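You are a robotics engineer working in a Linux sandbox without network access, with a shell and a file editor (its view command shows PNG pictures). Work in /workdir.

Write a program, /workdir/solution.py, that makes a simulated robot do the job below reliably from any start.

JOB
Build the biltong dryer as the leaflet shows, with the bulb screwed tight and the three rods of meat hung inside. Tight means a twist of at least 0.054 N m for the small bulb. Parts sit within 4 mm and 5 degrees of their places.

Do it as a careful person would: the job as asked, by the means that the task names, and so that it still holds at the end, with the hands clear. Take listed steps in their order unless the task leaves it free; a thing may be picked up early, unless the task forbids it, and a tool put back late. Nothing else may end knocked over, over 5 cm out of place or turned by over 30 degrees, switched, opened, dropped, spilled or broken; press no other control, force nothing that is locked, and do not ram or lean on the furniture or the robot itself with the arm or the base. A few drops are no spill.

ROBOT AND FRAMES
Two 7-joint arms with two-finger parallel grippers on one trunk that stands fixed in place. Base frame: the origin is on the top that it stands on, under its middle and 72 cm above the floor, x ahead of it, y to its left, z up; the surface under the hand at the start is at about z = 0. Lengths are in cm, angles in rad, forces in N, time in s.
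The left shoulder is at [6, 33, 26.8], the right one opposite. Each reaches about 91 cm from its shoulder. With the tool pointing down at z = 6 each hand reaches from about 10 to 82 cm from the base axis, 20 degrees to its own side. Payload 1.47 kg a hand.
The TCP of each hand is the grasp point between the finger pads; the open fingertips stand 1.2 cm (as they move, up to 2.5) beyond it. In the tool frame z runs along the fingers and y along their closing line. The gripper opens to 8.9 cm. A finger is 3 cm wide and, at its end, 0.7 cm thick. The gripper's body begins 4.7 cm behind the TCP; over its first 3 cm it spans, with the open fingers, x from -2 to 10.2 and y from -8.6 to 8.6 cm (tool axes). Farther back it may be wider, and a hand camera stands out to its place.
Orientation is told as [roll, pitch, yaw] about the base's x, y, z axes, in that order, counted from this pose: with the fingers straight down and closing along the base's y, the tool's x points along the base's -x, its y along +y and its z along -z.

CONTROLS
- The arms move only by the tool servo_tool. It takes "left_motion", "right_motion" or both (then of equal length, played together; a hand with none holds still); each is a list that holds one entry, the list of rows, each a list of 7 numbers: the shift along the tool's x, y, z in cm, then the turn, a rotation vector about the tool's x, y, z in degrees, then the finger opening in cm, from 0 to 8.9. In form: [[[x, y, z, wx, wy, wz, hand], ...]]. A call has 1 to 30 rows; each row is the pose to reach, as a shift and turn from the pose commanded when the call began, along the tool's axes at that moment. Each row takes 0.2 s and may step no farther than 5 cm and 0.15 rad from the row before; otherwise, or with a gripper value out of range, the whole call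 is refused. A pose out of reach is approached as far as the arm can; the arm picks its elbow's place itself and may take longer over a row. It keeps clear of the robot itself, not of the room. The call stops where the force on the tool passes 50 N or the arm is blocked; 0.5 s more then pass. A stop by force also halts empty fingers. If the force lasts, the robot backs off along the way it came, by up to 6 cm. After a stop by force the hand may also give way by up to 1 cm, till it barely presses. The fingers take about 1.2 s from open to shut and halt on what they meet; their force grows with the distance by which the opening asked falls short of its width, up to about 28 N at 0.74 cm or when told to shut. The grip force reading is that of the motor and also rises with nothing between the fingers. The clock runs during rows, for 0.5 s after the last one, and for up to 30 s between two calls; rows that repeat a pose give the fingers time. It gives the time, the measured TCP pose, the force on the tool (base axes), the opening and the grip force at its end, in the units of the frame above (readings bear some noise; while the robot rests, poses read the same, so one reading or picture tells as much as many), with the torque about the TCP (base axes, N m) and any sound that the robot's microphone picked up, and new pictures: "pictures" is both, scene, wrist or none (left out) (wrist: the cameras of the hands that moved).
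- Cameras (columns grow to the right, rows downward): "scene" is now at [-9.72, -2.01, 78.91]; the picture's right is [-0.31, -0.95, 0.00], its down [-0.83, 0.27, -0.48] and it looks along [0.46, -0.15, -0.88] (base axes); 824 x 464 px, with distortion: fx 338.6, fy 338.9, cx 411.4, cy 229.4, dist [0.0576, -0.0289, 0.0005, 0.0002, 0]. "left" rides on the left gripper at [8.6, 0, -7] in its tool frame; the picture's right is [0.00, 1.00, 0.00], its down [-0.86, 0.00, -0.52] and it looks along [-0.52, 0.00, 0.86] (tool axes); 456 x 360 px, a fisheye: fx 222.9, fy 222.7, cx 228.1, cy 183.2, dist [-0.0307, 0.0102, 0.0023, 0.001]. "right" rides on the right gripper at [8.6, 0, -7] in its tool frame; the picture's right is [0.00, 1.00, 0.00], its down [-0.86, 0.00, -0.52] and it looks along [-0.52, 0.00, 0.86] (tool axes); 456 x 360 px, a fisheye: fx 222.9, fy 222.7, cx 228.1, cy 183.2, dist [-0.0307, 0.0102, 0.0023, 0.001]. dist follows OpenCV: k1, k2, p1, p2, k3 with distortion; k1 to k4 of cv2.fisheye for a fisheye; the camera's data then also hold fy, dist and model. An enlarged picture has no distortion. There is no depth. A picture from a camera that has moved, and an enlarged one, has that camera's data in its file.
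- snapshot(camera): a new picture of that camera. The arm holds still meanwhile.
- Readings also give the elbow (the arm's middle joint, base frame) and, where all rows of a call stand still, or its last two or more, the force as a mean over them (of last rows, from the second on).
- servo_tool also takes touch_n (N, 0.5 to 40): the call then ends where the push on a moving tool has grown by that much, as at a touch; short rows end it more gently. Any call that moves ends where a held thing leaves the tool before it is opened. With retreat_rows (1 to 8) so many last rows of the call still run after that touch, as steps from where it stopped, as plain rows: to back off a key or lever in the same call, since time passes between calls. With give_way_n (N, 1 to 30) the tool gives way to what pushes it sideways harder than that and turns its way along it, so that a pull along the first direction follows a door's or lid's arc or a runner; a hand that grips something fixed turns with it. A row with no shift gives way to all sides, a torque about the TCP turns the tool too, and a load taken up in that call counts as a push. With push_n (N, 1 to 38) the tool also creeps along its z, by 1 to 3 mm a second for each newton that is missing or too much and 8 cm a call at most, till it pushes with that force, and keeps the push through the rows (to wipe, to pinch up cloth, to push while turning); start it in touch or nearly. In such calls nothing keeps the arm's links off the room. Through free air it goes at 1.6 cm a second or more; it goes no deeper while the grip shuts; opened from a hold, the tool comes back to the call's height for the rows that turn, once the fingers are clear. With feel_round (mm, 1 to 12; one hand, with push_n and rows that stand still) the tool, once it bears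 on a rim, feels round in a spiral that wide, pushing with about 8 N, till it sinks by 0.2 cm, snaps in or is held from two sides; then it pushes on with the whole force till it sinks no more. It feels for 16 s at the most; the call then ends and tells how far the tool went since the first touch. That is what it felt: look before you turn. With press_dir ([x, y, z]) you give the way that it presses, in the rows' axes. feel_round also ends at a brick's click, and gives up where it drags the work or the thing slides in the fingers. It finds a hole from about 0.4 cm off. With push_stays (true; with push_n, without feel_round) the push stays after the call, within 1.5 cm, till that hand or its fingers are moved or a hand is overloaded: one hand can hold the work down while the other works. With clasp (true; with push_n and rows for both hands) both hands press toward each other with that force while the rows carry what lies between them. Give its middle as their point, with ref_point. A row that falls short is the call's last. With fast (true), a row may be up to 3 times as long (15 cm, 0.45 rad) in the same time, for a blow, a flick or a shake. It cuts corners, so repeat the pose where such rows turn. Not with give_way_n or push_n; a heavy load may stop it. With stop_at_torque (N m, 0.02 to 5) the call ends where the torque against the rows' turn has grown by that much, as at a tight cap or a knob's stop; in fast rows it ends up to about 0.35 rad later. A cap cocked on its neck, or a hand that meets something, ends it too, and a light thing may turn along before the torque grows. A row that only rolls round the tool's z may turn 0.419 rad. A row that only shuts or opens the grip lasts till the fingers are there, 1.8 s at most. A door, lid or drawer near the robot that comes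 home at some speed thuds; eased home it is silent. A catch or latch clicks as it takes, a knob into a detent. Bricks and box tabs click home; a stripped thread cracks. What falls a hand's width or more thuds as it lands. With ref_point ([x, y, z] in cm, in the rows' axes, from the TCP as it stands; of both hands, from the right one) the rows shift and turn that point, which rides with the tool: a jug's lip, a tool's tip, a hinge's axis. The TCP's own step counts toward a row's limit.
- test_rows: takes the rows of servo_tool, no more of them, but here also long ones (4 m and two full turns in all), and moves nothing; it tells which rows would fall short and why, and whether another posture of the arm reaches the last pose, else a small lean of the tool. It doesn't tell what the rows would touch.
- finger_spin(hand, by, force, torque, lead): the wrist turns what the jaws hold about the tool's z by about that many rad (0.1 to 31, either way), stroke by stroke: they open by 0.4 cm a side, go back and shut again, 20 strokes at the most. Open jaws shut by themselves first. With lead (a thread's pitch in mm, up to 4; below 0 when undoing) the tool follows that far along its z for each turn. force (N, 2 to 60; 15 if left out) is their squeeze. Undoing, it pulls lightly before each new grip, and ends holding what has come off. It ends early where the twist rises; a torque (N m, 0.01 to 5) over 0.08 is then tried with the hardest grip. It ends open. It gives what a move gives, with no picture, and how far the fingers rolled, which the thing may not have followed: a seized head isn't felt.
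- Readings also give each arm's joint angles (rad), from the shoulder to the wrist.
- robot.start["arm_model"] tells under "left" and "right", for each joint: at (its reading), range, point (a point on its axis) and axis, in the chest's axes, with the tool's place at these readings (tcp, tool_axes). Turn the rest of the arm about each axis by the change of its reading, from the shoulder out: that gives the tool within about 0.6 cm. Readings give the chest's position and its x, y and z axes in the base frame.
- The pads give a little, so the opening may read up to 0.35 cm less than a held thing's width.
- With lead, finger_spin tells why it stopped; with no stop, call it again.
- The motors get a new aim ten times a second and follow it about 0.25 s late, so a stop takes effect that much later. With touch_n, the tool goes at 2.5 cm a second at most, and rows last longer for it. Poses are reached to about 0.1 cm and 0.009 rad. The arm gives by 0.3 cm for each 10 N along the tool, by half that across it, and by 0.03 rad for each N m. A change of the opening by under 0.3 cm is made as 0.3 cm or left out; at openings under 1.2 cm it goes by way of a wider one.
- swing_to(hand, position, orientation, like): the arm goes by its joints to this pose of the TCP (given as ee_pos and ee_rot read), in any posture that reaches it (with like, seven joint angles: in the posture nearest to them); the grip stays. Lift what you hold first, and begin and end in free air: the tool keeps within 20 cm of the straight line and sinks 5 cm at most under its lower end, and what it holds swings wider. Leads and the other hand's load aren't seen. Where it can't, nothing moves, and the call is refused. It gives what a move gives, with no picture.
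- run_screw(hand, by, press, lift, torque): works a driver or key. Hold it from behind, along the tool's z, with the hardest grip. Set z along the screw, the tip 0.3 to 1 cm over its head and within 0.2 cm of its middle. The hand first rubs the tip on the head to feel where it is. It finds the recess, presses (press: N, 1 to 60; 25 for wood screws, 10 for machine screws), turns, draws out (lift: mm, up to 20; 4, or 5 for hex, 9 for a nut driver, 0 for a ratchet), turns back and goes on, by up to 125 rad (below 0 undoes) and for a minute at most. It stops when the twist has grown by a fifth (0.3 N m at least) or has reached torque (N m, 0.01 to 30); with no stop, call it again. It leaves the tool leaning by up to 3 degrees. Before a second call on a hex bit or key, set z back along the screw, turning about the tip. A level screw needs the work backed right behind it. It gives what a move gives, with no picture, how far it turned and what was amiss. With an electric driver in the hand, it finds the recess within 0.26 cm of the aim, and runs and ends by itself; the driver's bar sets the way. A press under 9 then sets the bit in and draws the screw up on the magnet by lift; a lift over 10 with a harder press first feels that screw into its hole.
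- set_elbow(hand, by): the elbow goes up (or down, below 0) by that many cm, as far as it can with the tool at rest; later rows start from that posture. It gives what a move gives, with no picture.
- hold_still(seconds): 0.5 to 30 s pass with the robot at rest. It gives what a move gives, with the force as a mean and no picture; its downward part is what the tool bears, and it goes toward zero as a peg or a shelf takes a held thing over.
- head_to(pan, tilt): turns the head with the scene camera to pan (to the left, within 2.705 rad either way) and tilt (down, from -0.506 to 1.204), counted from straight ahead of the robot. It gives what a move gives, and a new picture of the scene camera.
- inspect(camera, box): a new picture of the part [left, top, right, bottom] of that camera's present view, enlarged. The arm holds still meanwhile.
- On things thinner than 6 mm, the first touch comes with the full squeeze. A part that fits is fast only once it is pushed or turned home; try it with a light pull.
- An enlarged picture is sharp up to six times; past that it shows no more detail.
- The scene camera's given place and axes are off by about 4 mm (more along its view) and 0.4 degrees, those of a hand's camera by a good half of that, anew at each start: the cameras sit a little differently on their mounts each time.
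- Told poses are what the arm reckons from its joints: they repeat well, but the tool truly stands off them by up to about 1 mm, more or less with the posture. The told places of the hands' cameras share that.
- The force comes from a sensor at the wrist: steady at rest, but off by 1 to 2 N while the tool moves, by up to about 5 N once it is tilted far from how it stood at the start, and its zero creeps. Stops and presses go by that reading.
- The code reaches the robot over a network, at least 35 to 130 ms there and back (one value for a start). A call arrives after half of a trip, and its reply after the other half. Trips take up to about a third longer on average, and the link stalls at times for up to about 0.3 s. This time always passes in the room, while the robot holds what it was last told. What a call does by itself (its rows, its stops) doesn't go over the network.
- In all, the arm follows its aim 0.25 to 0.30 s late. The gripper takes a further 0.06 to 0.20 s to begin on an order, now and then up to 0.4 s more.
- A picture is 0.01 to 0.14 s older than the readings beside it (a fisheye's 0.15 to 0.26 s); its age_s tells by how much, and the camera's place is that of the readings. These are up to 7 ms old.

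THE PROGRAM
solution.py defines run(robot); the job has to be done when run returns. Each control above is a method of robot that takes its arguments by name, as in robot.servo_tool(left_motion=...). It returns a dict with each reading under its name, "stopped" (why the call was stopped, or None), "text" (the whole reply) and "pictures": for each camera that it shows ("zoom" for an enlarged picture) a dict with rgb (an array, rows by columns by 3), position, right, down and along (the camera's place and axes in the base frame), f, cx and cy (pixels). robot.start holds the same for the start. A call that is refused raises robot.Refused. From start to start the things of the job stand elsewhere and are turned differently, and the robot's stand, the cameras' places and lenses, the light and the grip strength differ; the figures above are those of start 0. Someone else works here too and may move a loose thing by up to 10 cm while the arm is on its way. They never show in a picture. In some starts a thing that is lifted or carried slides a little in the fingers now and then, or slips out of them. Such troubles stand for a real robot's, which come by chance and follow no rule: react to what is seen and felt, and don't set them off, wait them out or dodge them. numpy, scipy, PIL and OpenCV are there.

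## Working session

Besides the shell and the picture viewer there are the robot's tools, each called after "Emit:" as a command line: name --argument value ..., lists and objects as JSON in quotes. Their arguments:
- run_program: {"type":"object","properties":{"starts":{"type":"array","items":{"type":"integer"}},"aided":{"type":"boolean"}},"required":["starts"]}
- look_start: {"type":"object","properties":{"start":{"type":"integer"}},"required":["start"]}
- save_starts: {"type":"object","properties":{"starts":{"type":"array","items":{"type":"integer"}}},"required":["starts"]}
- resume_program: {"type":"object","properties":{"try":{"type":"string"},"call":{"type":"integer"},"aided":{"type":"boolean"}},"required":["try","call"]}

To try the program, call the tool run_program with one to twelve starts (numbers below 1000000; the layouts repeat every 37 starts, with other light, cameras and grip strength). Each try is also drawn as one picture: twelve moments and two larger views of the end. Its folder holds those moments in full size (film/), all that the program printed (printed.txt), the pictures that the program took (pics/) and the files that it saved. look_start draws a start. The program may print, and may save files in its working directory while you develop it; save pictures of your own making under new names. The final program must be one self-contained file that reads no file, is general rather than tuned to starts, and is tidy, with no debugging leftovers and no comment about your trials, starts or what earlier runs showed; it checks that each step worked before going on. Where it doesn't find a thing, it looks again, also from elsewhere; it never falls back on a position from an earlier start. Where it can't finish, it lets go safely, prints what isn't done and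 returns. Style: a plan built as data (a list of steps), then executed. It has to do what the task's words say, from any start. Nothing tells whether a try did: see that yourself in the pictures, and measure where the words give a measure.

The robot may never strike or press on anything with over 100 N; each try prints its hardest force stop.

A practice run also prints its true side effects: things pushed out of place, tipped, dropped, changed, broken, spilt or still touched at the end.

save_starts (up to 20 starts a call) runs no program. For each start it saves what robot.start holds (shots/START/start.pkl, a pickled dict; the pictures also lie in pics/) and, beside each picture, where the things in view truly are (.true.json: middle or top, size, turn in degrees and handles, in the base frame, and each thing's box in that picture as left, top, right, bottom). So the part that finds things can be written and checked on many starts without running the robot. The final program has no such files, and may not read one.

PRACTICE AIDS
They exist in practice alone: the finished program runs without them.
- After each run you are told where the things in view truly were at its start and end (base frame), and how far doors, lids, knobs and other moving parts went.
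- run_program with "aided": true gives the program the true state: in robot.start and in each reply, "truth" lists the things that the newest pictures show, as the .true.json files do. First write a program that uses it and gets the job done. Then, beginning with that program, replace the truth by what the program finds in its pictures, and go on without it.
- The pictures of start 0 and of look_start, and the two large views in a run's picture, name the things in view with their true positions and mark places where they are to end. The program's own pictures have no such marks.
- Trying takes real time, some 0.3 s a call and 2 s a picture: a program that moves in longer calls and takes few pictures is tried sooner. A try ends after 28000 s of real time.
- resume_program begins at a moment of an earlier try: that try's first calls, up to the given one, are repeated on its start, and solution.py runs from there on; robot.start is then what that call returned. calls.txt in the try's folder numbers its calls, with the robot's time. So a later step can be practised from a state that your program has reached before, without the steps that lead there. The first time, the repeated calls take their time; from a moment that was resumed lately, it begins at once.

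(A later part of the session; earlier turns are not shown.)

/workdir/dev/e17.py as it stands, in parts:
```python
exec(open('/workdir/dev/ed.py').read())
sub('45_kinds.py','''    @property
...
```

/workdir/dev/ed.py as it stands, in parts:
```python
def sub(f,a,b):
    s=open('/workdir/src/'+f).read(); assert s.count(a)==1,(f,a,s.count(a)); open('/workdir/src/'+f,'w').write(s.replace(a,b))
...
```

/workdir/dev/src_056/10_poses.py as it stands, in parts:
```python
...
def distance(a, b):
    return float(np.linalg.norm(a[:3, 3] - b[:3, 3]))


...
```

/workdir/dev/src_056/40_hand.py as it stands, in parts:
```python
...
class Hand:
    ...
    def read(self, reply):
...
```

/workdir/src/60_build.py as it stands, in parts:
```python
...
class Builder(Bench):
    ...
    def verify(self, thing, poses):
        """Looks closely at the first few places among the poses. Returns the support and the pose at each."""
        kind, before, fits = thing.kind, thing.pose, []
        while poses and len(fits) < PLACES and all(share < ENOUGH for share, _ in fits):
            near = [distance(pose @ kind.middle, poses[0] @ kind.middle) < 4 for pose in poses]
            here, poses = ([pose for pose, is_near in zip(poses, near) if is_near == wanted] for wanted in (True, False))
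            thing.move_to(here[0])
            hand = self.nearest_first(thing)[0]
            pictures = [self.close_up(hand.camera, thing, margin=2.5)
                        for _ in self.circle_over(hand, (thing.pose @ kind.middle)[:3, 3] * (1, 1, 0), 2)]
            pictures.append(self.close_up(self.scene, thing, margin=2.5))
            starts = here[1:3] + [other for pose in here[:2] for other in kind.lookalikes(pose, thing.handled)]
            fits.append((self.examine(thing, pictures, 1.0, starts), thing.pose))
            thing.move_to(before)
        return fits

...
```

```bash
cd /workdir && cat src/00_head.py src/55_plan.py src/90_run.py; cat dev/body.py dev/spy.py dev/body_drop5.py
```

```text
"""Builds the biltong dryer. Lengths are in cm, angles in rad, forces in N."""
import copy
import functools
import itertools
import math
import time
from dataclasses import dataclass

import cv2
import numpy as np
from scipy import ndimage
from scipy.spatial import ConvexHull
from scipy.spatial.transform import Rotation

PI = math.pi
ROW_TURN = 0.14
OPEN = 8.9
PIXEL_ORIGIN = 0.25
FAINT_EDGE = 3.0
CLEAR_EDGE = 14.0




# ---------------------------------------------------------------- the plan

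ALONG, ACROSS = (0, PI), (PI / 2, -PI / 2)
ALL_ROUND = np.arange(24) * PI / 12
LEANS = (0.0, 0.26, -0.26, 0.52, -0.52)


@dataclass
class Hold:
    """The opening before, the width held, the opening after; grips are (cost, the tool's pose in the part's axes).
    It serves for a part that is tipped by tilt or more. If the part cannot be put in that way, offer is how the left
    hand turns it for the right one to take over; the right hand offers it the other way round. In a hold that swivels,
    the part may turn about the closing line under its own weight."""
    opening: float
    width: float
    release: float
    grips: list
    tilt: float = 0.0
    offer: np.ndarray = None
    swivels: bool = False


def pinch(spot, width, yaw, lean=0.0):
    """The tool's pose whose fingers, shut to that width, reach down to the spot."""
    return tool_pose(np.add(spot, (0, 0, finger_reach(width) * math.cos(lean) + 1.55 * abs(math.sin(lean)))), yaw, lean)


def pinches(spot, width, yaws, leans=(0.0,), cost=0.0):
    return [(cost + 2 * abs(lean), pinch(spot, width, yaw, lean)) for yaw in yaws for lean in leans]


def steep_pinches(spot, width, yaws):
    """Grips for a thing that lies on its side."""
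    return [(cost, grip @ shift(z=-1.1)) for cost, grip in pinches(spot, width, yaws, (0.8, -0.8, 1.05, -1.05), 3.0)]


def wall_pinches(side):
    """Grips on the dish's long wall and short wall on that side."""
    return (pinches((0, side * 2.7, 1.0), 0.3, ALONG, LEANS)
            + pinches((side * 4.4, 0, 1.0), 0.3, ACROSS, LEANS, cost=0.3)
            + steep_pinches((side * 4.4, 0, 0.4), 0.3, ACROSS))


def from_below(kind, opening, width, release, depth, yaws):
    """The hold for a thing that lies upside down."""
    grips = [(cost, kind.flip @ grip) for cost, grip in pinches((0, 0, depth), width, yaws, LEANS)]
    return Hold(opening, width, release, grips, 1.9, turn(x=PI / 2))


def from_either_face(width, tips):
    """Grips for a thing that lies flat, from poses of the fingertips on its face that looks along x."""
    return [(0.0, turn(z=face) @ tip @ turn(z=roll) @ shift(z=-finger_reach(width)))
            for tip in tips for face in ALONG for roll in ALONG]


HOLDS = {
    BULB: Hold(4.5, 2.56, 4.5, pinches((0, 0, 2.2), 2.56, ALL_ROUND, (0.0, 0.17, -0.17))
               + pinches((0, 0, 3.0), 2.56, ALL_ROUND, cost=1.5)),
    GUARD: Hold(7.2, 5.05, 6.5, pinches((0, 0, 3.6), 5.05, ALL_ROUND, LEANS)
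                + steep_pinches((0, 0, 2.2), 5.05, ALL_ROUND)),
    DISH: Hold(2.6, 0.3, 1.6, wall_pinches(-1) + wall_pinches(1)),
    BOARD: Hold(3.0, 1.2, 2.6, pinches((0, 0, 11.9), 1.2, ACROSS) + pinches((0, 0, 13.0), 1.2, ACROSS, cost=3.0)),
    PANE: Hold(2.8, 0.8, 2.2, pinches((0, 0, 10.6), 0.8, ACROSS) + pinches((0, 0, 11.9), 0.8, ACROSS, cost=3.0)),
    ROD: Hold(2.0, 0.8, 1.25, [(abs(roll), shift(z=ROD_AXIS) @ turn(y=roll) @ pinch((0, 0, -1.25), 0.8, yaw))
                              for roll in (0, 0.25, -0.25, 0.42, -0.42) for yaw in ACROSS]),
    LID: Hold(7.4, 5.5, 7.0, pinches((0, 0, 1.78), 5.5, ALL_ROUND, LEANS)),
    FAN: Hold(7.5, 5.55, 7.0, pinches((0, 0, 0.95), 5.55, ALL_ROUND, LEANS)
              + steep_pinches((0, 0, 0.5), 5.55, ALL_ROUND)),
}
IN_NOTCHES = [tool_pose((0.7, 0, 13.45), 0, 0.8), tool_pose((0.85, 0, 13.35), 0, 0.65)]
ACROSS_STRIP = [shift(0.05, y, 12.66) @ turn(y=PI / 2) @ tool_pose((0, 0, 0), PI / 2) for y in (-4.5, 4.5)]
RESCUES = {
    GUARD: from_below(GUARD, 7.2, 5.05, 6.5, 4.4, ALL_ROUND),
    DISH: from_below(DISH, 7.6, 5.55, 7.0, 0.8, ALONG),
    FAN: from_below(FAN, 6.5, 4.3, 5.8, 1.85, ALL_ROUND),
    BOARD: Hold(5.72, 5.48, 5.8, from_either_face(5.48, IN_NOTCHES), 1.1, swivels=True),
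    PANE: Hold(2.8, 1.48, 2.6, from_either_face(1.48, ACROSS_STRIP), 1.1, turn(z=PI / 2)),
}
HANDOVER = (36.0, 0.0, 32.0)


def hold_for(thing):
    rescue = RESCUES.get(thing.kind)
    return rescue if rescue and thing.pose[2, 2] < math.cos(rescue.tilt) else HOLDS[thing.kind]


@dataclass
class Step:
    """place is the part's pose on its host. Counted from there, the part comes among others at the height entry, meets
    what takes it at the height mouth, and is in below the height play. A snug part has less room there than can be
    seen; one that dangles may be left swinging; short is where the fingers must stop; twist is in N m."""
    name: str
    kind: Kind
    place: np.ndarray
    entry: float
    mouth: float
    play: float = 0.5
    host: Kind = BASE
    snug: bool = False
    dangles: bool = False
    short: float = 0.0
    twist: float = 0.0


PLAN = [
    Step('screw in the bulb', BULB, shift(z=3.1), 1.3, 1.3, 1.05, twist=0.08),
    Step('set the guard over the bulb', GUARD, shift(z=DECK), 5.8, 0.6, 0.25),
    Step('set the left dish in its pocket', DISH, shift(0, POCKET_Y, 1.0), 1.4, 1.4, 1.05, short=0.45),
    Step('set the right dish in its pocket', DISH, shift(0, -POCKET_Y, 1.0), 1.4, 1.4, 1.05, short=0.45),
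    Step('stand the right board in its slot', BOARD, shift(0, -SLOT_Y, 1.05) @ turn(z=-PI / 2), 3.0, 1.4, snug=True),
    Step('stand the left board in its slot', BOARD, shift(0, SLOT_Y, 1.05) @ turn(z=PI / 2), 3.0, 1.4, snug=True),
    Step('slide the far pane down its grooves', PANE, shift(GROOVE, 0, DECK), 13.4, 13.4, snug=True),
    Step('slide the near pane down its grooves', PANE, shift(-GROOVE, 0, DECK), 13.4, 13.4, snug=True),
    Step('hang the far rod in its notches', ROD, shift(NOTCH, 0, 5.2), 10.6, 1.4, dangles=True),
    Step('hang the near rod in its notches', ROD, shift(-NOTCH, 0, 5.2), 10.6, 1.4, dangles=True),
    Step('hang the middle rod in its notches', ROD, shift(0, 0, 5.2), 10.6, 1.4, dangles=True),
    Step('put on the lid', LID, shift(z=15.1), 0.8, 0.8, 0.33),
    Step('set the fan in the collar', FAN, shift(z=1.85), 1.35, 1.35, 0.7, host=LID),
]


def step_for(kind):
    return next(step for step in PLAN if step.kind is kind)


def run(robot):
    builder, steps = Builder(robot), list(PLAN)
    try:
        builder.survey()
        while steps:
            builder.perform(steps[0])
            steps.pop(0)
        print('The dryer is built.')
    except Exception as reason:
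        print(f'Stopped: {reason}. Not done: {"; ".join(step.name for step in steps)}.')
    builder.stand_back()
FIRST, LAST, STATE = %s, %s, %r
class _Counter:
    def __init__(s, robot): s._r = robot; s.n = 0; s.start = robot.start; s.Refused = robot.Refused
    def __getattr__(s, k):
        f = getattr(s._r, k)
        def g(**kw):
            s.n += 1; return f(**kw)
        return g
def _dump(b, name):
    import sys
    ids = {id(t): k for k, t in enumerate(b.things)}
    st = dict(things=[(t.kind.name, t.pose, t.built, ids.get(id(t.holder))) for t in b.things], wall=b.wall, calls=b.robot.n, start=b.robot.start, told=b.scene.told,
              mounts=[c.mount.pose for c in (b.scene, b.hands[0].camera, b.hands[1].camera)], hands=[(h.aim, h.opening, h.reply) for h in b.hands])
    _pickle.dump(st, open(name, 'wb'))
def _load(robot, name):
    st = _pickle.load(open(name, 'rb')); robot.start = st['start']; robot.n = st['calls']; b = Builder(robot)
    kinds = {k.name: k for k in (BASE, BULB, GUARD, DISH, BOARD, PANE, ROD, LID, FAN, LEAFLET, RACK, STAND)}
    for n, pose, place, _ in st['things']:
        t = Thing(kinds[n], pose); t.riders = []; t.built = place is not None and place is not False; b.things.append(t)
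    for t, (_, _, _, h) in zip(b.things, st['things']):
        if h is not None: t.ride(b.things[h])
    b.base = b.all(BASE)[0]; b.wall = st['wall'] if 'wall' in st else st['room'][1][:, 1].max()
    for c, m in zip((b.scene, b.hands[0].camera, b.hands[1].camera), st['mounts']): c.mount.pose = m; c.mount.doubt(FIXED)
    for h, (aim, op, rep) in zip(b.hands, st['hands']): h.aim, h.opening = aim, op; h.read(rep)
    b.safe_height = 0.0; b.scene.told = st.get('told', b.scene.told)
    return b
def run(robot):
    import time
    robot = _Counter(robot)
    if STATE: b = _load(robot, '/workdir/runs/' + STATE + '/state_%%02d.pkl' %% FIRST)
    else:
        b = Builder(robot); b.survey()
        for t in b.things: print(' ',t.kind.name, where(t.pose))
    for k in range(FIRST, LAST):
        _dump(b, 'state_%%02d.pkl' %% k); print('== step', k, PLAN[k].name, 'calls', robot.n, 'cpu %%.0f' %% time.process_time(), [h.joints[2] for h in b.hands]); _TAG[0] = str(k)
        try: b.perform(PLAN[k])
        except GiveUp as e: print('GIVE UP', k, e); b.stand_back(); return
    _dump(b, 'state_%%02d.pkl' %% LAST); print('== end calls', robot.n)
    if LAST == len(PLAN): b.stand_back()


import pickle as _pickle
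_LOG = []
_take = Camera.take
def _spy_take(self, points=None, screens=()):
    p = _take(self, points, screens)
    _LOG.append(dict(camera=self.name, data={k: v for k, v in p.data.items()}, tag=_TAG[0], mount=self.mount.pose.copy(),
                     screens=[(a,b.corners) for a,b in screens], hands={h.side: (h.pose.copy(), h.width) for h in _HANDS}))
    with open('shot_%03d.pkl' % len(_LOG), 'wb') as f: _pickle.dump(_LOG[-1], f)
    p.number = len(_LOG)
    return p
Camera.take = _spy_take
_HANDS = []; _TAG = ['']
_init = Hand.__init__
def _spy_init(self, *a):
    _init(self, *a); _HANDS[:] = [h for h in _HANDS if h.side != self.side] + [self]
Hand.__init__ = _spy_init
np.set_printoptions(precision=3, suppress=True, linewidth=200)
def say(h, tag=''):
    r = h.reply; s = h.side
    print(tag, r['time_s'], r[s + '_ee_pos'], 'F', r[s + '_contact_force'], 'T', r[s + '_ft_torque'], 'w', h.width, (r['stopped'] or '').split('): ')[-1][:40],
          [str(v)[:200] for k, v in r.items() if 'reach' in k] or '', h.joints if any('reach' in k for k in r) else '')
def where(p): return '(%.2f %.2f %.2f y%.1f t%.1f)' % (*p[:3, 3], math.degrees(heading(p)), math.degrees(tilt(p)))

QUIET = False
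_out = open('log.txt', 'w')
_print = print
def print(*a, **k):
    _print(*a, **k, file=_out); _out.flush()
    if not QUIET and not str(a[0]).startswith((' ', '==', 'calib')): _print(*a, **k)
def tilt(pose): return math.acos(np.clip(pose[2, 2], -1, 1))
PLACES, ENOUGH = 3, 2.0
class _Counter:
    def __init__(s, robot): s._r = robot; s.n = 0; s.start = robot.start; s.Refused = robot.Refused; s.truth = {}
    def __getattr__(s, k):
        f = getattr(s._r, k)
        def g(**kw):
            s.n += 1; r = f(**kw)
            if r.get('truth') and r.get('pictures'):
                T = r['truth']
                for name in {t['name'] for t in (T['things'] if isinstance(T, dict) else T)}:
                    s.truth[name] = [t for t in (T['things'] if isinstance(T, dict) else T) if t['name'] == name]
                    s.seen.append(s.truth[name])
            return r
        return g
def _dump(b, name, **more):
    ids = {id(t): k for k, t in enumerate(b.things)}
    st = dict(things=[(t.kind.name, t.pose, t.built, ids.get(id(t.holder))) for t in b.things], wall=b.wall, calls=b.robot.n, start=b.robot.start, told=b.scene.told,
              mounts=[c.mount.pose for c in (b.scene, b.hands[0].camera, b.hands[1].camera)], hands=[(h.aim, h.opening, h.reply) for h in b.hands], **more)
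    _pickle.dump(st, open(name, 'wb'))
def run(robot):
    try: _run(robot)
    except Exception:
        import traceback; print(traceback.format_exc()); _print('crash')
def _run(robot):
    robot = _Counter(robot); robot.seen = []; b = Builder(robot); b.survey()
    seed = int(abs(robot.start['left_ee_pos'][0] * 100)); dice = np.random.default_rng(seed + SALT)
    script = [(1, 1), (2, 1), (3, 1), (4, seed % 2), (5, seed % 2), (6, 1 - seed % 2), (7, 1 - seed % 2), (11, 1), (12, 1)]
    armed = [False]; cruise = Hand.cruise; find = b.find_again; verify = b.verify; count = [20]
    def dropping(hand, way, wall):
        if not (armed[0] and b.carried and b.carried.hand is hand): return cruise(hand, way, wall)
        armed[0] = False; move = b.carried
        far = [np.linalg.norm(p[:2, 3] - way[0][:2, 3]) for p in way]
        moving = [k for k in range(len(way) - 2) if far[k] > 0.5]; at = int(dice.choice(moving))
        print(' DROP', move.thing.kind.name, where(way[at] @ inverse(move.grip)), 'call', robot.n)
        part = way[:at + 2]
        if len(part) > 30: hand.follow(part[:-30]); at -= len(part) - 30; part = part[-30:]
        m = hand.motion(part)
        for r in m[hand.side + '_motion'][0][max(0, at - 1):]: r[6] = min(OPEN, move.hold.width + 1.5)
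        hand.read(robot.servo_tool(**m)); hand.aim = hand.pose; hand.opening = min(OPEN, move.hold.width + 1.5)
        hand.line(shift(z=3) @ hand.aim); hand.grip(0.0); hand.line(shift(z=-1) @ hand.aim)
        return False
    def truth(thing):
        lists = [l for l in robot.seen if l[0]['name'].endswith(thing.kind.name)]
        return [(t['centre'], t['yaw'], t['tilt']) for t in max(lists[::-1], key=len)] if lists else []
    def finding(thing):
        count[0] += 1; robot.seen = []; first = len(_LOG) + 1; more = dict(index=b.things.index(thing), handled=thing.handled, guesses=list(thing.guesses), first=first)
        _dump(b, 'state_%02d.pkl' % count[0], **more); print(' FIND', count[0], thing.kind.name, where(thing.pose), 'call', robot.n, 'shot', first)
        try: find(thing)
        finally:
            print(' FOUND', count[0], thing.kind.name, where(thing.pose), np.round((thing.pose @ thing.kind.middle)[:3, 3], 1), truth(thing), 'shot', len(_LOG), 'call', robot.n)
            _pickle.dump(truth(thing), open('truth_%02d.pkl' % count[0], 'wb'))
    def verifying(thing, poses):
        print(' WIDE up to shot', len(_LOG)); fits = verify(thing, poses)
        for share, pose in fits:
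            miss = min([np.linalg.norm((pose @ thing.kind.middle)[:3, 3] - c) for c, _, _ in truth(thing)], default=99)
            print(' FIT %.2f miss %.1f' % (share, miss), where(pose))
        return fits
    Hand.cruise = dropping; b.find_again = finding; b.verify = verifying
    for k, drop in script:
        armed[0] = bool(drop); _dump(b, 'state_%02d.pkl' % k); print('== step', k, PLAN[k].name, 'calls', robot.n); _TAG[0] = str(k)
        try:
            b.perform(PLAN[k])
            if drop: print(' RECOVERED', k)
        except GiveUp as e:
            print('GIVE UP', k, e); b.stand_back()
            if k in (4, 5, 11): return
            b.things = [t for t in b.things if t.built or t.kind is not PLAN[k].kind or not t.handled]; b.safe_height = 16.0
    b.stand_back()
```

```bash
cd /workdir && cat dev/ed.py && python3 - <<'EOF'
exec(open('dev/ed.py').read())
sub('src/60_build.py', """            near = [distance(pose @ kind.middle, poses[0] @ kind.middle) < 4 for pose in poses]
            here, poses = ([pose for pose, is_near in zip(poses, near) if is_near == wanted] for wanted in (True, False))
""", """            near = [distance(pose @ kind.middle, poses[0] @ kind.middle) < 4 for pose in poses]
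            here = list(itertools.compress(poses, near))
            poses = [pose for pose, is_near in zip(poses, near) if not is_near]
""")
EOF
dev/final.sh; dev/z.sh 0 13
```

```text
def sub(f,a,b):
    s=open('/workdir/src/'+f).read(); assert s.count(a)==1,(f,a,s.count(a)); open('/workdir/src/'+f,'w').write(s.replace(a,b))
def span(f,a,b,new):
    s=open('/workdir/src/'+f).read(); assert s.count(a)==1,(f,a,s.count(a)); i=s.index(a); j=s.index(b,i) if b else len(s); open('/workdir/src/'+f,'w').write(s[:i]+new+s[j:])
 1956 11058 93077 solution.py
1
  File "<stdin>", line 2, in <module>
  File "<string>", line 2, in sub
FileNotFoundError: [Errno 2] No such file or directory: '/workdir/src/src/60_build.py'
```

```bash
cd /workdir && python3 - <<'EOF'
exec(open('dev/ed.py').read())
sub('60_build.py', """            near = [distance(pose @ kind.middle, poses[0] @ kind.middle) < 4 for pose in poses]
            here, poses = ([pose for pose, is_near in zip(poses, near) if is_near == wanted] for wanted in (True, False))
""", """            near = [distance(pose @ kind.middle, poses[0] @ kind.middle) < 4 for pose in poses]
            here = list(itertools.compress(poses, near))
            poses = [pose for pose, is_near in zip(poses, near) if not is_near]
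""")
EOF
dev/final.sh; dev/z.sh 0 13
```

```text
 1957 11055 93092 solution.py
0
```

Emit:
run_program --starts '[123,130,134,137,4,6,16,19,24,25,139,141]'

```text
start 123: the program ran to its end; ended at 891 s after 488 calls; force stops 0; side effects: none; picture: runs/062_start123/film.png
truly, at the start (base frame, cm): dryer base middle [26.1, -8.5, 2.2], turned -90.0 degrees; bulb guard middle [28.7, 17.5, 4.0], turned -91.0 degrees; drip dish middle [26.8, 45.5, 1.7], turned 175.0 degrees; end board middle [43.6, 28.3, 8.1], turned 179.0 degrees; window pane middle [35.0, 28.5, 7.4], turned -91.0 degrees; drip dish middle [22.8, 30.6, 2.0], turned -91.0 degrees; end board middle [48.2, 28.3, 8.1], turned 179.0 degrees; window pane middle [39.2, 28.4, 7.4], turned -91.0 degrees; rod of biltong middle [36.1, -48.5, 8.6], turned -87.0 degrees; rod of biltong middle [40.3, -48.3, 8.6], turned -87.0 degrees; rod of biltong middle [44.5, -48.1, 8.6], turned -87.0 degrees; dryer lid middle [15.1, -53.7, 2.3], turned 157.0 degrees; round fan middle [16.4, 21.6, 1.9], turned -157.0 degrees; small bulb middle [29.6, 24.5, 3.3], turned -91.0 degrees; biltong dryer leaflet middle [49.9, -8.4, 13.3], turned -89.0 degrees; panel rack middle [34.0, 28.5, 1.6], turned -91.0 degrees
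truly, at the end (base frame, cm): dryer base middle [26.0, -8.3, 2.2], turned -90.0 degrees; bulb guard middle [26.1, -8.3, 5.7], turned -121.0 degrees; drip dish middle [26.1, -15.1, 2.3], turned 90.0 degrees; end board middle [26.0, -19.8, 8.4], turned 90.0 degrees; drip dish middle [26.2, -1.4, 2.3], turned -91.0 degrees; end board middle [26.1, 3.2, 8.4], turned -90.0 degrees; window pane middle [20.5, -8.3, 9.1], turned -90.0 degrees; rod of biltong middle [22.9, -8.2, 10.2], turned 90.0 degrees; dryer lid middle [26.0, -8.3, 16.6], turned -91.0 degrees; round fan middle [26.1, -8.3, 18.3], turned -158.0 degrees; rod stand middle [31.0, -48.7, 7.1], turned -87.0 degrees; panel rack middle [34.0, 28.5, 1.6], turned -91.0 degrees

start 130: the program ran to its end; ended at 830 s after 457 calls; force stops 0; side effects: none; picture: runs/062_start130/film.png
truly, at the start (base frame, cm): dryer base middle [31.0, -13.5, 2.2], turned -90.0 degrees; bulb guard middle [33.3, 13.1, 4.0], turned -91.0 degrees; drip dish middle [30.3, 39.8, 1.8], turned -134.0 degrees; end board middle [48.3, 23.9, 8.1], turned 179.0 degrees; window pane middle [39.7, 24.0, 7.4], turned -91.0 degrees; drip dish middle [10.6, 20.2, 1.3], turned 8.0 degrees; end board middle [52.9, 23.8, 8.1], turned 179.0 degrees; window pane middle [43.9, 24.0, 7.4], turned -91.0 degrees; rod of biltong middle [43.5, -50.0, 8.6], turned -90.0 degrees; rod of biltong middle [47.7, -50.0, 8.6], turned -90.0 degrees; rod of biltong middle [51.9, -50.0, 8.6], turned -90.0 degrees; dryer lid middle [28.3, -57.3, 2.3], turned -112.0 degrees; round fan middle [6.7, 10.5, 1.5], turned -169.0 degrees; small bulb middle [34.3, 20.1, 3.3], turned -91.0 degrees; biltong dryer leaflet middle [54.1,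 -13.3, 13.3], turned -91.0 degrees; panel rack middle [38.7, 24.0, 1.6], turned -91.0 degrees
truly, at the end (base frame, cm): dryer base middle [31.0, -13.5, 2.2], turned -90.0 degrees; bulb guard middle [31.1, -13.5, 5.7], turned -121.0 degrees; drip dish middle [31.1, -20.3, 2.3], turned 89.0 degrees; end board middle [31.1, -25.0, 8.4], turned 90.0 degrees; drip dish middle [31.1, -6.7, 2.3], turned 89.0 degrees; end board middle [31.1, -2.0, 8.4], turned -90.0 degrees; window pane middle [25.6, -13.5, 9.1], turned -90.0 degrees; rod of biltong middle [28.0, -13.5, 10.2], turned 90.0 degrees; dryer lid middle [31.2, -13.5, 16.6], turned -90.0 degrees; round fan middle [31.3, -13.5, 18.3], turned -154.0 degrees; rod stand middle [38.2, -50.0, 7.1], turned -90.0 degrees; panel rack middle [38.7, 24.1, 1.6], turned -91.0 degrees

start 134: the program ran to its end; ended at 894 s after 481 calls; force stops 0; side effects: none; picture: runs/062_start134/film.png
truly, at the start (base frame, cm): dryer base middle [31.1, -3.5, 2.2], turned -90.0 degrees; bulb guard middle [59.5, 31.7, 3.3], turned 101.0 degrees; drip dish middle [27.1, 48.8, 1.8], turned -27.0 degrees; end board middle [48.1, 33.0, 8.1], turned -180.0 degrees; window pane middle [39.5, 33.0, 7.4], turned -90.0 degrees; drip dish middle [17.9, 38.0, 1.7], turned 91.0 degrees; end board middle [52.7, 33.0, 8.1], turned -180.0 degrees; window pane middle [43.7, 33.0, 7.4], turned -90.0 degrees; rod of biltong middle [43.7, -43.2, 8.6], turned -96.0 degrees; rod of biltong middle [47.8, -43.6, 8.6], turned -96.0 degrees; rod of biltong middle [52.0, -44.0, 8.6], turned -96.0 degrees; dryer lid middle [25.7, -46.7, 2.2], turned 95.0 degrees; round fan middle [23.0, 25.2, 2.2], turned 155.0 degrees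; small bulb middle [34.1, 29.0, 3.3], turned -90.0 degrees; biltong dryer leaflet middle [53.6, -3.8, 13.3], turned -88.0 degrees; panel rack middle [38.5, 33.0, 1.6], turned -90.0 degrees
truly, at the end (base frame, cm): dryer base middle [30.9, -3.2, 2.2], turned -90.0 degrees; bulb guard middle [31.1, -3.3, 5.7], turned 37.0 degrees; drip dish middle [31.1, 3.6, 2.3], turned -90.0 degrees; end board middle [31.0, -14.7, 8.4], turned 90.0 degrees; drip dish middle [31.2, -10.1, 2.3], turned -90.0 degrees; end board middle [31.0, 8.2, 8.4], turned -90.0 degrees; window pane middle [25.5, -3.2, 9.1], turned -90.0 degrees; rod of biltong middle [27.8, -3.2, 10.2], turned 90.0 degrees; dryer lid middle [31.1, -3.3, 16.6], turned -90.0 degrees; round fan middle [31.2, -3.3, 18.3], turned 125.0 degrees; rod stand middle [38.5, -42.6, 7.1], turned -96.0 degrees; panel rack middle [38.5, 33.0, 1.6], turned -90.0 degrees

start 137: the program ran to its end; ended at 849 s after 462 calls; force stops 0; side effects: none; picture: runs/062_start137/film.png
truly, at the start (base frame, cm): dryer base middle [26.0, -8.5, 2.2], turned -90.0 degrees; bulb guard middle [28.3, 17.0, 4.0], turned -90.0 degrees; drip dish middle [22.4, 42.9, 1.9], turned -139.0 degrees; end board middle [43.1, 28.0, 8.1], turned 180.0 degrees; window pane middle [34.5, 28.0, 7.4], turned -90.0 degrees; drip dish middle [22.3, 30.0, 2.0], turned -90.0 degrees; end board middle [47.7, 28.0, 8.1], turned 180.0 degrees; window pane middle [38.7, 28.0, 7.4], turned -90.0 degrees; rod of biltong middle [38.5, -45.0, 8.6], turned -90.0 degrees; rod of biltong middle [42.7, -45.0, 8.6], turned -90.0 degrees; rod of biltong middle [46.9, -45.0, 8.6], turned -90.0 degrees; dryer lid middle [28.0, -54.0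, 2.3], turned -86.0 degrees; round fan middle [3.7, 21.8, 1.5], turned 158.0 degrees; small bulb middle [29.1, 24.0, 3.3], turned -90.0 degrees; biltong dryer leaflet middle [48.2, -8.6, 13.3], turned -90.0 degrees; panel rack middle [33.5, 28.0, 1.6], turned -90.0 degrees
truly, at the end (base frame, cm): dryer base middle [26.0, -8.2, 2.2], turned -94.0 degrees; bulb guard middle [26.2, -8.2, 5.7], turned -125.0 degrees; drip dish middle [26.6, -1.4, 2.3], turned -95.0 degrees; end board middle [25.3, -19.7, 8.4], turned 86.0 degrees; drip dish middle [25.7, -15.0, 2.3], turned -95.0 degrees; end board middle [27.1, 3.2, 8.4], turned -94.0 degrees; window pane middle [20.6, -7.9, 9.1], turned -94.0 degrees; rod of biltong middle [23.0, -8.0, 10.2], turned 86.0 degrees; dryer lid middle [26.2, -8.3, 16.6], turned 86.0 degrees; round fan middle [26.2, -8.3, 18.3], turned -162.0 degrees; rod stand middle [33.5, -45.0, 7.1], turned -90.0 degrees; panel rack middle [33.5, 28.0, 1.6], turned -90.0 degrees

start 4: the program ran to its end; ended at 969 s after 515 calls; force stops 0; side effects: none; picture: runs/062_start4/film.png
truly, at the start (base frame, cm): dryer base middle [31.0, -13.5, 2.2], turned -90.0 degrees; bulb guard middle [61.0, 15.8, 3.3], turned -131.0 degrees; drip dish middle [24.5, 36.6, 2.0], turned 144.0 degrees; end board middle [48.1, 23.0, 8.1], turned 180.0 degrees; window pane middle [39.5, 23.0, 7.4], turned -90.0 degrees; drip dish middle [24.6, 24.6, 2.0], turned -26.0 degrees; end board middle [52.7, 23.0, 8.1], turned 180.0 degrees; window pane middle [43.7, 23.0, 7.4], turned -90.0 degrees; rod of biltong middle [51.4, -51.2, 8.6], turned -89.0 degrees; rod of biltong middle [55.6, -51.2, 8.6], turned -89.0 degrees; rod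 of biltong middle [59.8, -51.1, 8.6], turned -89.0 degrees; dryer lid middle [34.3, -56.9, 2.3], turned -166.0 degrees; round fan middle [18.0, 13.5, 1.5], turned -90.0 degrees; small bulb middle [34.1, 19.0, 3.3], turned -90.0 degrees; panel rack middle [38.5, 23.0, 1.6], turned -90.0 degrees; biltong dryer leaflet middle [54.5, -14.7, 13.3], turned -90.0 degrees
truly, at the end (base frame, cm): dryer base middle [31.0, -13.4, 2.2], turned -90.0 degrees; bulb guard middle [31.2, -13.4, 5.7], turned -177.0 degrees; drip dish middle [31.2, -6.5, 2.3], turned -90.0 degrees; end board middle [31.1, -24.9, 8.4], turned 90.0 degrees; drip dish middle [31.1, -20.3, 2.3], turned -90.0 degrees; end board middle [31.2, -1.9, 8.4], turned -90.0 degrees; window pane middle [25.6, -13.4, 9.1], turned -90.0 degrees; rod of biltong middle [28.0, -13.4, 10.2], turned 90.0 degrees; dryer lid middle [31.1, -13.5, 16.6], turned -90.0 degrees; round fan middle [31.0, -13.4, 18.3], turned -59.0 degrees; panel rack middle [38.5, 23.0, 1.6], turned -90.0 degrees; rod stand middle [46.3, -51.3, 7.1], turned -89.0 degrees
SLIP dish (30.58 4.90 8.67 y7.4 t0.6) 334.1
set the left dish in its pocket: the dish slipped from the fingers

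start 6: the program ran to its end; ended at 883 s after 477 calls; force stops 0; side effects: none; picture: runs/062_start6/film.png
truly, at the start (base frame, cm): dryer base middle [26.0, -18.5, 2.2], turned -90.0 degrees; bulb guard middle [28.3, 7.0, 4.0], turned -90.0 degrees; drip dish middle [24.4, 26.8, 2.0], turned 89.0 degrees; end board middle [43.1, 18.0, 8.1], turned 180.0 degrees; window pane middle [34.5, 18.0, 7.4], turned -90.0 degrees; drip dish middle [5.2, 18.5, 1.3], turned 161.0 degrees; end board middle [47.7, 18.0, 8.1], turned 180.0 degrees; window pane middle [38.7, 18.0, 7.4], turned -90.0 degrees; rod of biltong middle [38.5, -56.5, 8.6], turned -94.0 degrees; rod of biltong middle [42.7, -56.8, 8.6], turned -94.0 degrees; rod of biltong middle [46.9, -57.0, 8.6], turned -94.0 degrees; dryer lid middle [21.7, -61.4, 2.3], turned 58.0 degrees; round fan middle [26.4, 36.1, 1.5], turned 124.0 degrees; small bulb middle [29.1, 14.0, 3.3], turned -90.0 degrees; biltong dryer leaflet middle [47.6, -18.5, 13.3], turned -90.0 degrees; panel rack middle [33.5, 18.0, 1.6], turned -90.0 degrees
truly, at the end (base frame, cm): dryer base middle [26.2, -18.4, 2.2], turned -90.0 degrees; bulb guard middle [26.3, -18.5, 5.7], turned -104.0 degrees; drip dish middle [26.3, -11.7, 2.3], turned -90.0 degrees; end board middle [26.3, -29.9, 8.4], turned 90.0 degrees; drip dish middle [26.3, -25.2, 2.3], turned -90.0 degrees; end board middle [26.3, -6.9, 8.4], turned -90.0 degrees; window pane middle [20.8, -18.5, 9.1], turned -90.0 degrees; rod of biltong middle [23.1, -18.4, 10.2], turned 90.0 degrees; dryer lid middle [26.2, -18.5, 16.6], turned 90.0 degrees; round fan middle [26.2, -18.5, 18.3], turned 34.0 degrees; rod stand middle [33.3, -56.1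, 7.1], turned -94.0 degrees; panel rack middle [33.4, 18.0, 1.6], turned -90.0 degrees

start 16: the program ran to its end; ended at 853 s after 476 calls; force stops 0; side effects: none; picture: runs/062_start16/film.png
truly, at the start (base frame, cm): dryer base middle [31.0, -8.5, 2.2], turned -90.0 degrees; bulb guard middle [33.3, 37.1, 4.0], turned -91.0 degrees; drip dish middle [30.4, 46.1, 1.3], turned 108.0 degrees; end board middle [48.1, 28.0, 8.1], turned 180.0 degrees; window pane middle [39.5, 28.0, 7.4], turned -90.0 degrees; drip dish middle [26.6, 24.8, 2.0], turned -96.0 degrees; end board middle [52.7, 28.0, 8.1], turned 180.0 degrees; window pane middle [43.7, 28.0, 7.4], turned -90.0 degrees; rod of biltong middle [42.5, -46.2, 8.6], turned -90.0 degrees; rod of biltong middle [46.7, -46.1, 8.6], turned -90.0 degrees; rod of biltong middle [50.9, -46.1, 8.6], turned -90.0 degrees; dryer lid middle [29.1, -51.8, 2.3], turned -109.0 degrees; round fan middle [6.1, 18.9, 1.5], turned -134.0 degrees; small bulb middle [34.1, 24.0, 3.3], turned -90.0 degrees; panel rack middle [38.5, 28.0, 1.6], turned -90.0 degrees; biltong dryer leaflet middle [55.4, -9.4, 13.3], turned -91.0 degrees
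truly, at the end (base frame, cm): dryer base middle [30.9, -8.3, 2.2], turned -91.0 degrees; bulb guard middle [31.1, -8.2, 5.7], turned -170.0 degrees; drip dish middle [31.0, -15.2, 2.3], turned -91.0 degrees; end board middle [30.9, -19.8, 8.4], turned 89.0 degrees; drip dish middle [31.2, -1.5, 2.3], turned -91.0 degrees; end board middle [31.2, 3.2, 8.4], turned -91.0 degrees; window pane middle [25.5, -8.3, 9.1], turned -91.0 degrees; rod of biltong middle [27.8, -8.2, 10.2], turned 89.0 degrees; dryer lid middle [31.1, -8.4, 16.6], turned -91.0 degrees; round fan middle [31.0, -8.4, 18.3], turned -105.0 degrees; rod stand middle [37.4, -46.2, 7.1], turned -90.0 degrees; panel rack middle [38.4, 28.0, 1.6], turned -90.0 degrees

start 19: the program ran to its end; ended at 863 s after 474 calls; force stops 0; side effects: none; picture: runs/062_start19/film.png
truly, at the start (base frame, cm): dryer base middle [31.0, -13.5, 2.2], turned -90.0 degrees; bulb guard middle [33.3, 13.1, 4.0], turned -91.0 degrees; drip dish middle [30.3, 39.8, 1.8], turned -134.0 degrees; end board middle [48.3, 23.9, 8.1], turned 179.0 degrees; window pane middle [39.7, 24.0, 7.4], turned -91.0 degrees; drip dish middle [10.6, 20.2, 1.3], turned 8.0 degrees; end board middle [52.9, 23.8, 8.1], turned 179.0 degrees; window pane middle [43.9, 24.0, 7.4], turned -91.0 degrees; rod of biltong middle [43.5, -50.0, 8.6], turned -90.0 degrees; rod of biltong middle [47.7, -50.0, 8.6], turned -90.0 degrees; rod of biltong middle [51.9, -50.0, 8.6], turned -90.0 degrees; dryer lid middle [28.3, -57.3, 2.3], turned -112.0 degrees; round fan middle [6.7, 10.5, 1.5], turned -169.0 degrees; small bulb middle [34.3, 20.1, 3.3], turned -91.0 degrees; biltong dryer leaflet middle [54.1, -13.3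, 13.3], turned -91.0 degrees; rod stand middle [38.5, -50.0, 7.1], turned -90.0 degrees
truly, at the end (base frame, cm): dryer base middle [31.0, -13.4, 2.2], turned -90.0 degrees; bulb guard middle [31.1, -13.4, 5.7], turned -121.0 degrees; drip dish middle [31.2, -6.6, 2.3], turned -90.0 degrees; end board middle [31.1, -25.0, 8.4], turned 90.0 degrees; drip dish middle [31.2, -20.3, 2.3], turned -90.0 degrees; end board middle [31.1, -2.0, 8.4], turned -90.0 degrees; window pane middle [25.6, -13.5, 9.1], turned -90.0 degrees; rod of biltong middle [27.9, -13.4, 10.2], turned 90.0 degrees; dryer lid middle [31.2, -13.5, 16.6], turned -90.0 degrees; round fan middle [31.2, -13.5, 18.3], turned -153.0 degrees; rod stand middle [38.5, -50.0, 7.1], turned -90.0 degrees; panel rack middle [38.7, 24.0, 1.6], turned -91.0 degrees

start 24: the program ran to its end; ended at 890 s after 497 calls; force stops 0; side effects: none; picture: runs/062_start24/film.png
truly, at the start (base frame, cm): dryer base middle [31.1, -3.5, 2.2], turned -90.0 degrees; bulb guard middle [38.4, 49.4, 3.3], turned -17.0 degrees; drip dish middle [19.9, 44.5, 1.8], turned 63.0 degrees; end board middle [48.1, 33.0, 8.1], turned 180.0 degrees; window pane middle [39.5, 33.0, 7.4], turned -90.0 degrees; drip dish middle [24.3, 33.9, 2.0], turned -78.0 degrees; end board middle [52.7, 33.0, 8.1], turned 180.0 degrees; window pane middle [43.7, 33.0, 7.4], turned -90.0 degrees; rod of biltong middle [43.5, -40.0, 8.6], turned -90.0 degrees; rod of biltong middle [47.7, -40.0, 8.6], turned -90.0 degrees; rod of biltong middle [51.9, -40.0, 8.6], turned -90.0 degrees; dryer lid middle [25.2, -48.1, 2.2], turned -96.0 degrees; round fan middle [25.5, 26.0, 2.2], turned -90.0 degrees; small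 bulb middle [34.1, 29.0, 3.3], turned -90.0 degrees; biltong dryer leaflet middle [54.6, -3.7, 13.3], turned -90.0 degrees; panel rack middle [38.5, 33.0, 1.6], turned -90.0 degrees
truly, at the end (base frame, cm): dryer base middle [31.1, -3.3, 2.2], turned -93.0 degrees; bulb guard middle [31.3, -3.3, 5.7], turned -97.0 degrees; drip dish middle [30.8, -10.1, 2.3], turned -93.0 degrees; end board middle [30.6, -14.8, 8.4], turned 87.0 degrees; drip dish middle [31.6, 3.4, 2.3], turned -92.0 degrees; end board middle [31.7, 8.1, 8.4], turned -93.0 degrees; window pane middle [25.6, -3.1, 9.1], turned -93.0 degrees; rod of biltong middle [28.0, -3.2, 10.2], turned 87.0 degrees; dryer lid middle [31.2, -3.3, 16.6], turned -93.0 degrees; round fan middle [31.2, -3.4, 18.3], turned -93.0 degrees; rod stand middle [38.4, -40.0, 7.1], turned -90.0 degrees; panel rack middle [38.4, 33.0, 1.6], turned -90.0 degrees
SLIP lid (25.16 -48.10 15.05 y-6.1 t1.9) 793.2
put on the lid: the lid slipped from the fingers

start 25: the program ran to its end; ended at 1938 s after 833 calls; force stops 2, the hardest at 54 N; side effects: none; picture: runs/062_start25/film.png
truly, at the start (base frame, cm): dryer base middle [31.0, -3.5, 2.2], turned -90.0 degrees; bulb guard middle [63.1, 24.4, 3.3], turned 146.0 degrees; drip dish middle [24.3, 45.9, 2.0], turned 16.0 degrees; end board middle [48.1, 33.0, 8.1], turned 180.0 degrees; window pane middle [39.5, 33.0, 7.4], turned -90.0 degrees; drip dish middle [33.4, 47.8, 1.9], turned 180.0 degrees; end board middle [52.7, 33.0, 8.1], turned 180.0 degrees; window pane middle [43.7, 33.0, 7.4], turned -90.0 degrees; rod of biltong middle [45.6, -42.4, 8.6], turned -96.0 degrees; rod of biltong middle [49.7, -42.9, 8.6], turned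 -96.0 degrees; rod of biltong middle [53.9, -43.3, 8.6], turned -96.0 degrees; dryer lid middle [26.3, -47.9, 2.2], turned -97.0 degrees; round fan middle [17.5, 24.8, 1.5], turned -76.0 degrees; small bulb middle [34.1, 29.0, 3.3], turned -90.0 degrees; panel rack middle [38.5, 33.0, 1.6], turned -90.0 degrees; biltong dryer leaflet middle [53.5, -3.5, 13.3], turned -90.0 degrees
truly, at the end (base frame, cm): dryer base middle [30.9, -3.2, 2.2], turned -90.0 degrees; bulb guard middle [31.1, -3.2, 5.7], turned 100.0 degrees; drip dish middle [29.9, 13.3, 2.8], turned -94.0 degrees; end board middle [48.1, 33.0, 8.1], turned 180.0 degrees; window pane middle [39.5, 33.0, 7.4], turned -90.0 degrees; drip dish middle [33.4, 47.8, 1.9], turned 180.0 degrees; end board middle [52.7, 33.0, 8.1], turned 180.0 degrees; window pane middle [43.7, 33.0, 7.4], turned -90.0 degrees; rod of biltong middle [45.6, -42.4, 8.6], turned -96.0 degrees; rod of biltong middle [49.7, -42.9, 8.6], turned -96.0 degrees; rod of biltong middle [53.9, -43.3, 8.6], turned -96.0 degrees; dryer lid middle [26.3, -47.9, 2.2], turned -97.0 degrees; round fan middle [17.5, 24.8, 1.5], turned -76.0 degrees; rod stand middle [40.6, -41.9, 7.1], turned -96.0 degrees; panel rack middle [38.5, 33.0, 1.6], turned -90.0 degrees
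SLIP dish (31.15 3.57 8.62 y179.5 t0.2) 347.8
set the left dish in its pocket: the dish slipped from the fingers
set the left dish in its pocket: the hand was stopped on its way
set the left dish in its pocket: the dish was not where it had been
set the left dish in its pocket: the hand was stopped on its way
set the left dish in its pocket: neither hand can take the dish to its place
set the left dish in its pocket: neither hand can take the dish to its place
set the left dish in its pocket: neither hand can take the dish to its place
set the left dish in its pocket: neither hand can take the dish to its place
set the left dish in its pocket: the dish was not where it had been
set the left dish in its pocket: the dish was not where it had been
set the left dish in its pocket: neither hand can take the dish to its place
set the left dish in its pocket: the dish lies the other way up
GIVE UP 2 too many attempts to set the left dish in its pocket have failed

start 139: the program ran to its end; ended at 2002 s after 1029 calls; force stops 0; side effects: none; picture: runs/062_start139/film.png
truly, at the start (base frame, cm): dryer base middle [31.1, -13.5, 2.2], turned -90.0 degrees; bulb guard middle [35.7, 6.8, 3.7], turned 14.0 degrees; drip dish middle [30.5, 35.6, 2.0], turned 45.0 degrees; end board middle [48.1, 23.0, 8.1], turned 180.0 degrees; window pane middle [39.5, 23.0, 7.4], turned -90.0 degrees; drip dish middle [29.1, 25.6, 2.0], turned -82.0 degrees; end board middle [52.7, 23.0, 8.1], turned 180.0 degrees; window pane middle [43.7, 23.0, 7.4], turned -90.0 degrees; rod of biltong middle [49.9, -54.0, 8.6], turned -92.0 degrees; rod of biltong middle [54.1, -54.2, 8.6], turned -92.0 degrees; rod of biltong middle [58.3, -54.4, 8.6], turned -92.0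 degrees; dryer lid middle [29.8, -56.5, 2.3], turned 15.0 degrees; round fan middle [17.2, 21.8, 1.5], turned -100.0 degrees; small bulb middle [34.1, 19.0, 3.3], turned -90.0 degrees; biltong dryer leaflet middle [54.9, -14.3, 13.3], turned -95.0 degrees; rod stand middle [44.9, -53.8, 7.1], turned -92.0 degrees
truly, at the end (base frame, cm): dryer base middle [31.0, -13.4, 2.2], turned -90.0 degrees; bulb guard middle [31.2, -13.4, 5.7], turned -1.0 degrees; drip dish middle [31.2, -20.1, 2.3], turned -90.0 degrees; end board middle [31.1, -24.9, 8.4], turned 90.0 degrees; window pane middle [46.0, -1.5, 5.6], turned -99.0 degrees; drip dish middle [31.2, -6.6, 2.3], turned 90.0 degrees; end board middle [31.2, -1.9, 8.4], turned -90.0 degrees; window pane middle [43.7, 23.0, 7.4], turned -90.0 degrees; rod of biltong middle [49.9, -54.0, 8.6], turned -92.0 degrees; rod of biltong middle [54.1, -54.2, 8.6], turned -92.0 degrees; rod of biltong middle [58.3, -54.4, 8.6], turned -92.0 degrees; dryer lid middle [29.8, -56.5, 2.3], turned 15.0 degrees; round fan middle [17.2, 21.8, 1.5], turned -100.0 degrees; panel rack middle [38.5, 23.0, 1.6], turned -90.0 degrees; rod stand middle [44.9, -53.8, 7.1], turned -92.0 degrees
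SLIP dish (28.38 27.78 10.72 y-82.4 t0.7) 369.3
set the right dish in its pocket: the dish slipped from the fingers
SLIP pane (39.13 23.23 14.93 y-0.4 t1.2) 578.7
slide the far pane down its grooves: the pane slipped from the fingers
slide the far pane down its grooves: the pane was not where it had been
slide the far pane down its grooves: the pane was not where it had been
LEANT ['the left forearm leant on something, up to 12 N'] [14.71  5.2  33.01] [1.316, 1.19, -0.265, 0.326, -1.522, 2.794, -0.213]
SLIP pane (36.02 0.12 31.78 y-90.0 t0.3) 837.9
slide the far pane down its grooves: the pane slipped from the fingers
slide the far pane down its grooves: neither hand can take the pane to its place
slide the far pane down its grooves: neither hand can take the pane to its place
slide the far pane down its grooves: neither hand can take the pane to its place
slide the far pane down its grooves: neither hand can take the pane to its place
slide the far pane down its grooves: neither hand can take the pane to its place
slide the far pane down its grooves: the pane was not where it had been
slide the far pane down its grooves: the pane was not where it had been
slide the far pane down its grooves: neither hand can take the pane to its place
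GIVE UP 6 too many attempts to slide the far pane down its grooves have failed

start 141: the program ran to its end; ended at 866 s after 494 calls; force stops 0; side effects: none; picture: runs/062_start141/film.png
truly, at the start (base frame, cm): dryer base middle [31.0, -3.5, 2.2], turned -90.0 degrees; bulb guard middle [32.4, 24.0, 4.0], turned -94.0 degrees; drip dish middle [29.8, 49.9, 1.8], turned 84.0 degrees; end board middle [47.9, 33.9, 8.1], turned 176.0 degrees; window pane middle [39.3, 34.5, 7.4], turned -94.0 degrees; drip dish middle [27.2, 37.3, 2.0], turned -94.0 degrees; end board middle [52.4, 33.6, 8.1], turned 176.0 degrees; window pane middle [43.5, 34.2, 7.4], turned -94.0 degrees; rod of biltong middle [48.1, -41.9, 8.6], turned -91.0 degrees; rod of biltong middle [52.3, -42.0, 8.6], turned -91.0 degrees; rod of biltong middle [56.5, -42.1, 8.6], turned -91.0 degrees; dryer lid middle [29.3, -47.3, 2.3], turned -151.0 degrees; round fan middle [24.8, 28.5, 2.2], turned -94.0 degrees; small bulb middle [33.6, 30.9, 3.3], turned -94.0 degrees; biltong dryer leaflet middle [53.9, -3.4, 13.3], turned -89.0 degrees; panel rack middle [38.3, 34.6, 1.6], turned -94.0 degrees
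truly, at the end (base frame, cm): dryer base middle [31.0, -3.3, 2.2], turned -91.0 degrees; bulb guard middle [31.1, -3.3, 5.7], turned -124.0 degrees; drip dish middle [31.0, -10.2, 2.3], turned -90.0 degrees; end board middle [31.1, -14.8, 8.4], turned 90.0 degrees; drip dish middle [31.3, 3.4, 2.3], turned -91.0 degrees; end board middle [31.2, 8.1, 8.4], turned -91.0 degrees; window pane middle [25.6, -3.3, 9.1], turned 90.0 degrees; rod of biltong middle [28.0, -3.3, 10.2], turned 90.0 degrees; dryer lid middle [31.2, -3.3, 16.6], turned -90.0 degrees; round fan middle [31.2, -3.3, 18.3], turned -108.0 degrees; rod stand middle [43.0, -41.8, 7.1], turned -91.0 degrees; panel rack middle [38.3, 34.6, 1.6], turned -94.0 degrees
SLIP pane (43.26 34.38 14.85 y-3.8 t0.9) 523.8
slide the near pane down its grooves: the pane slipped from the fingers
```

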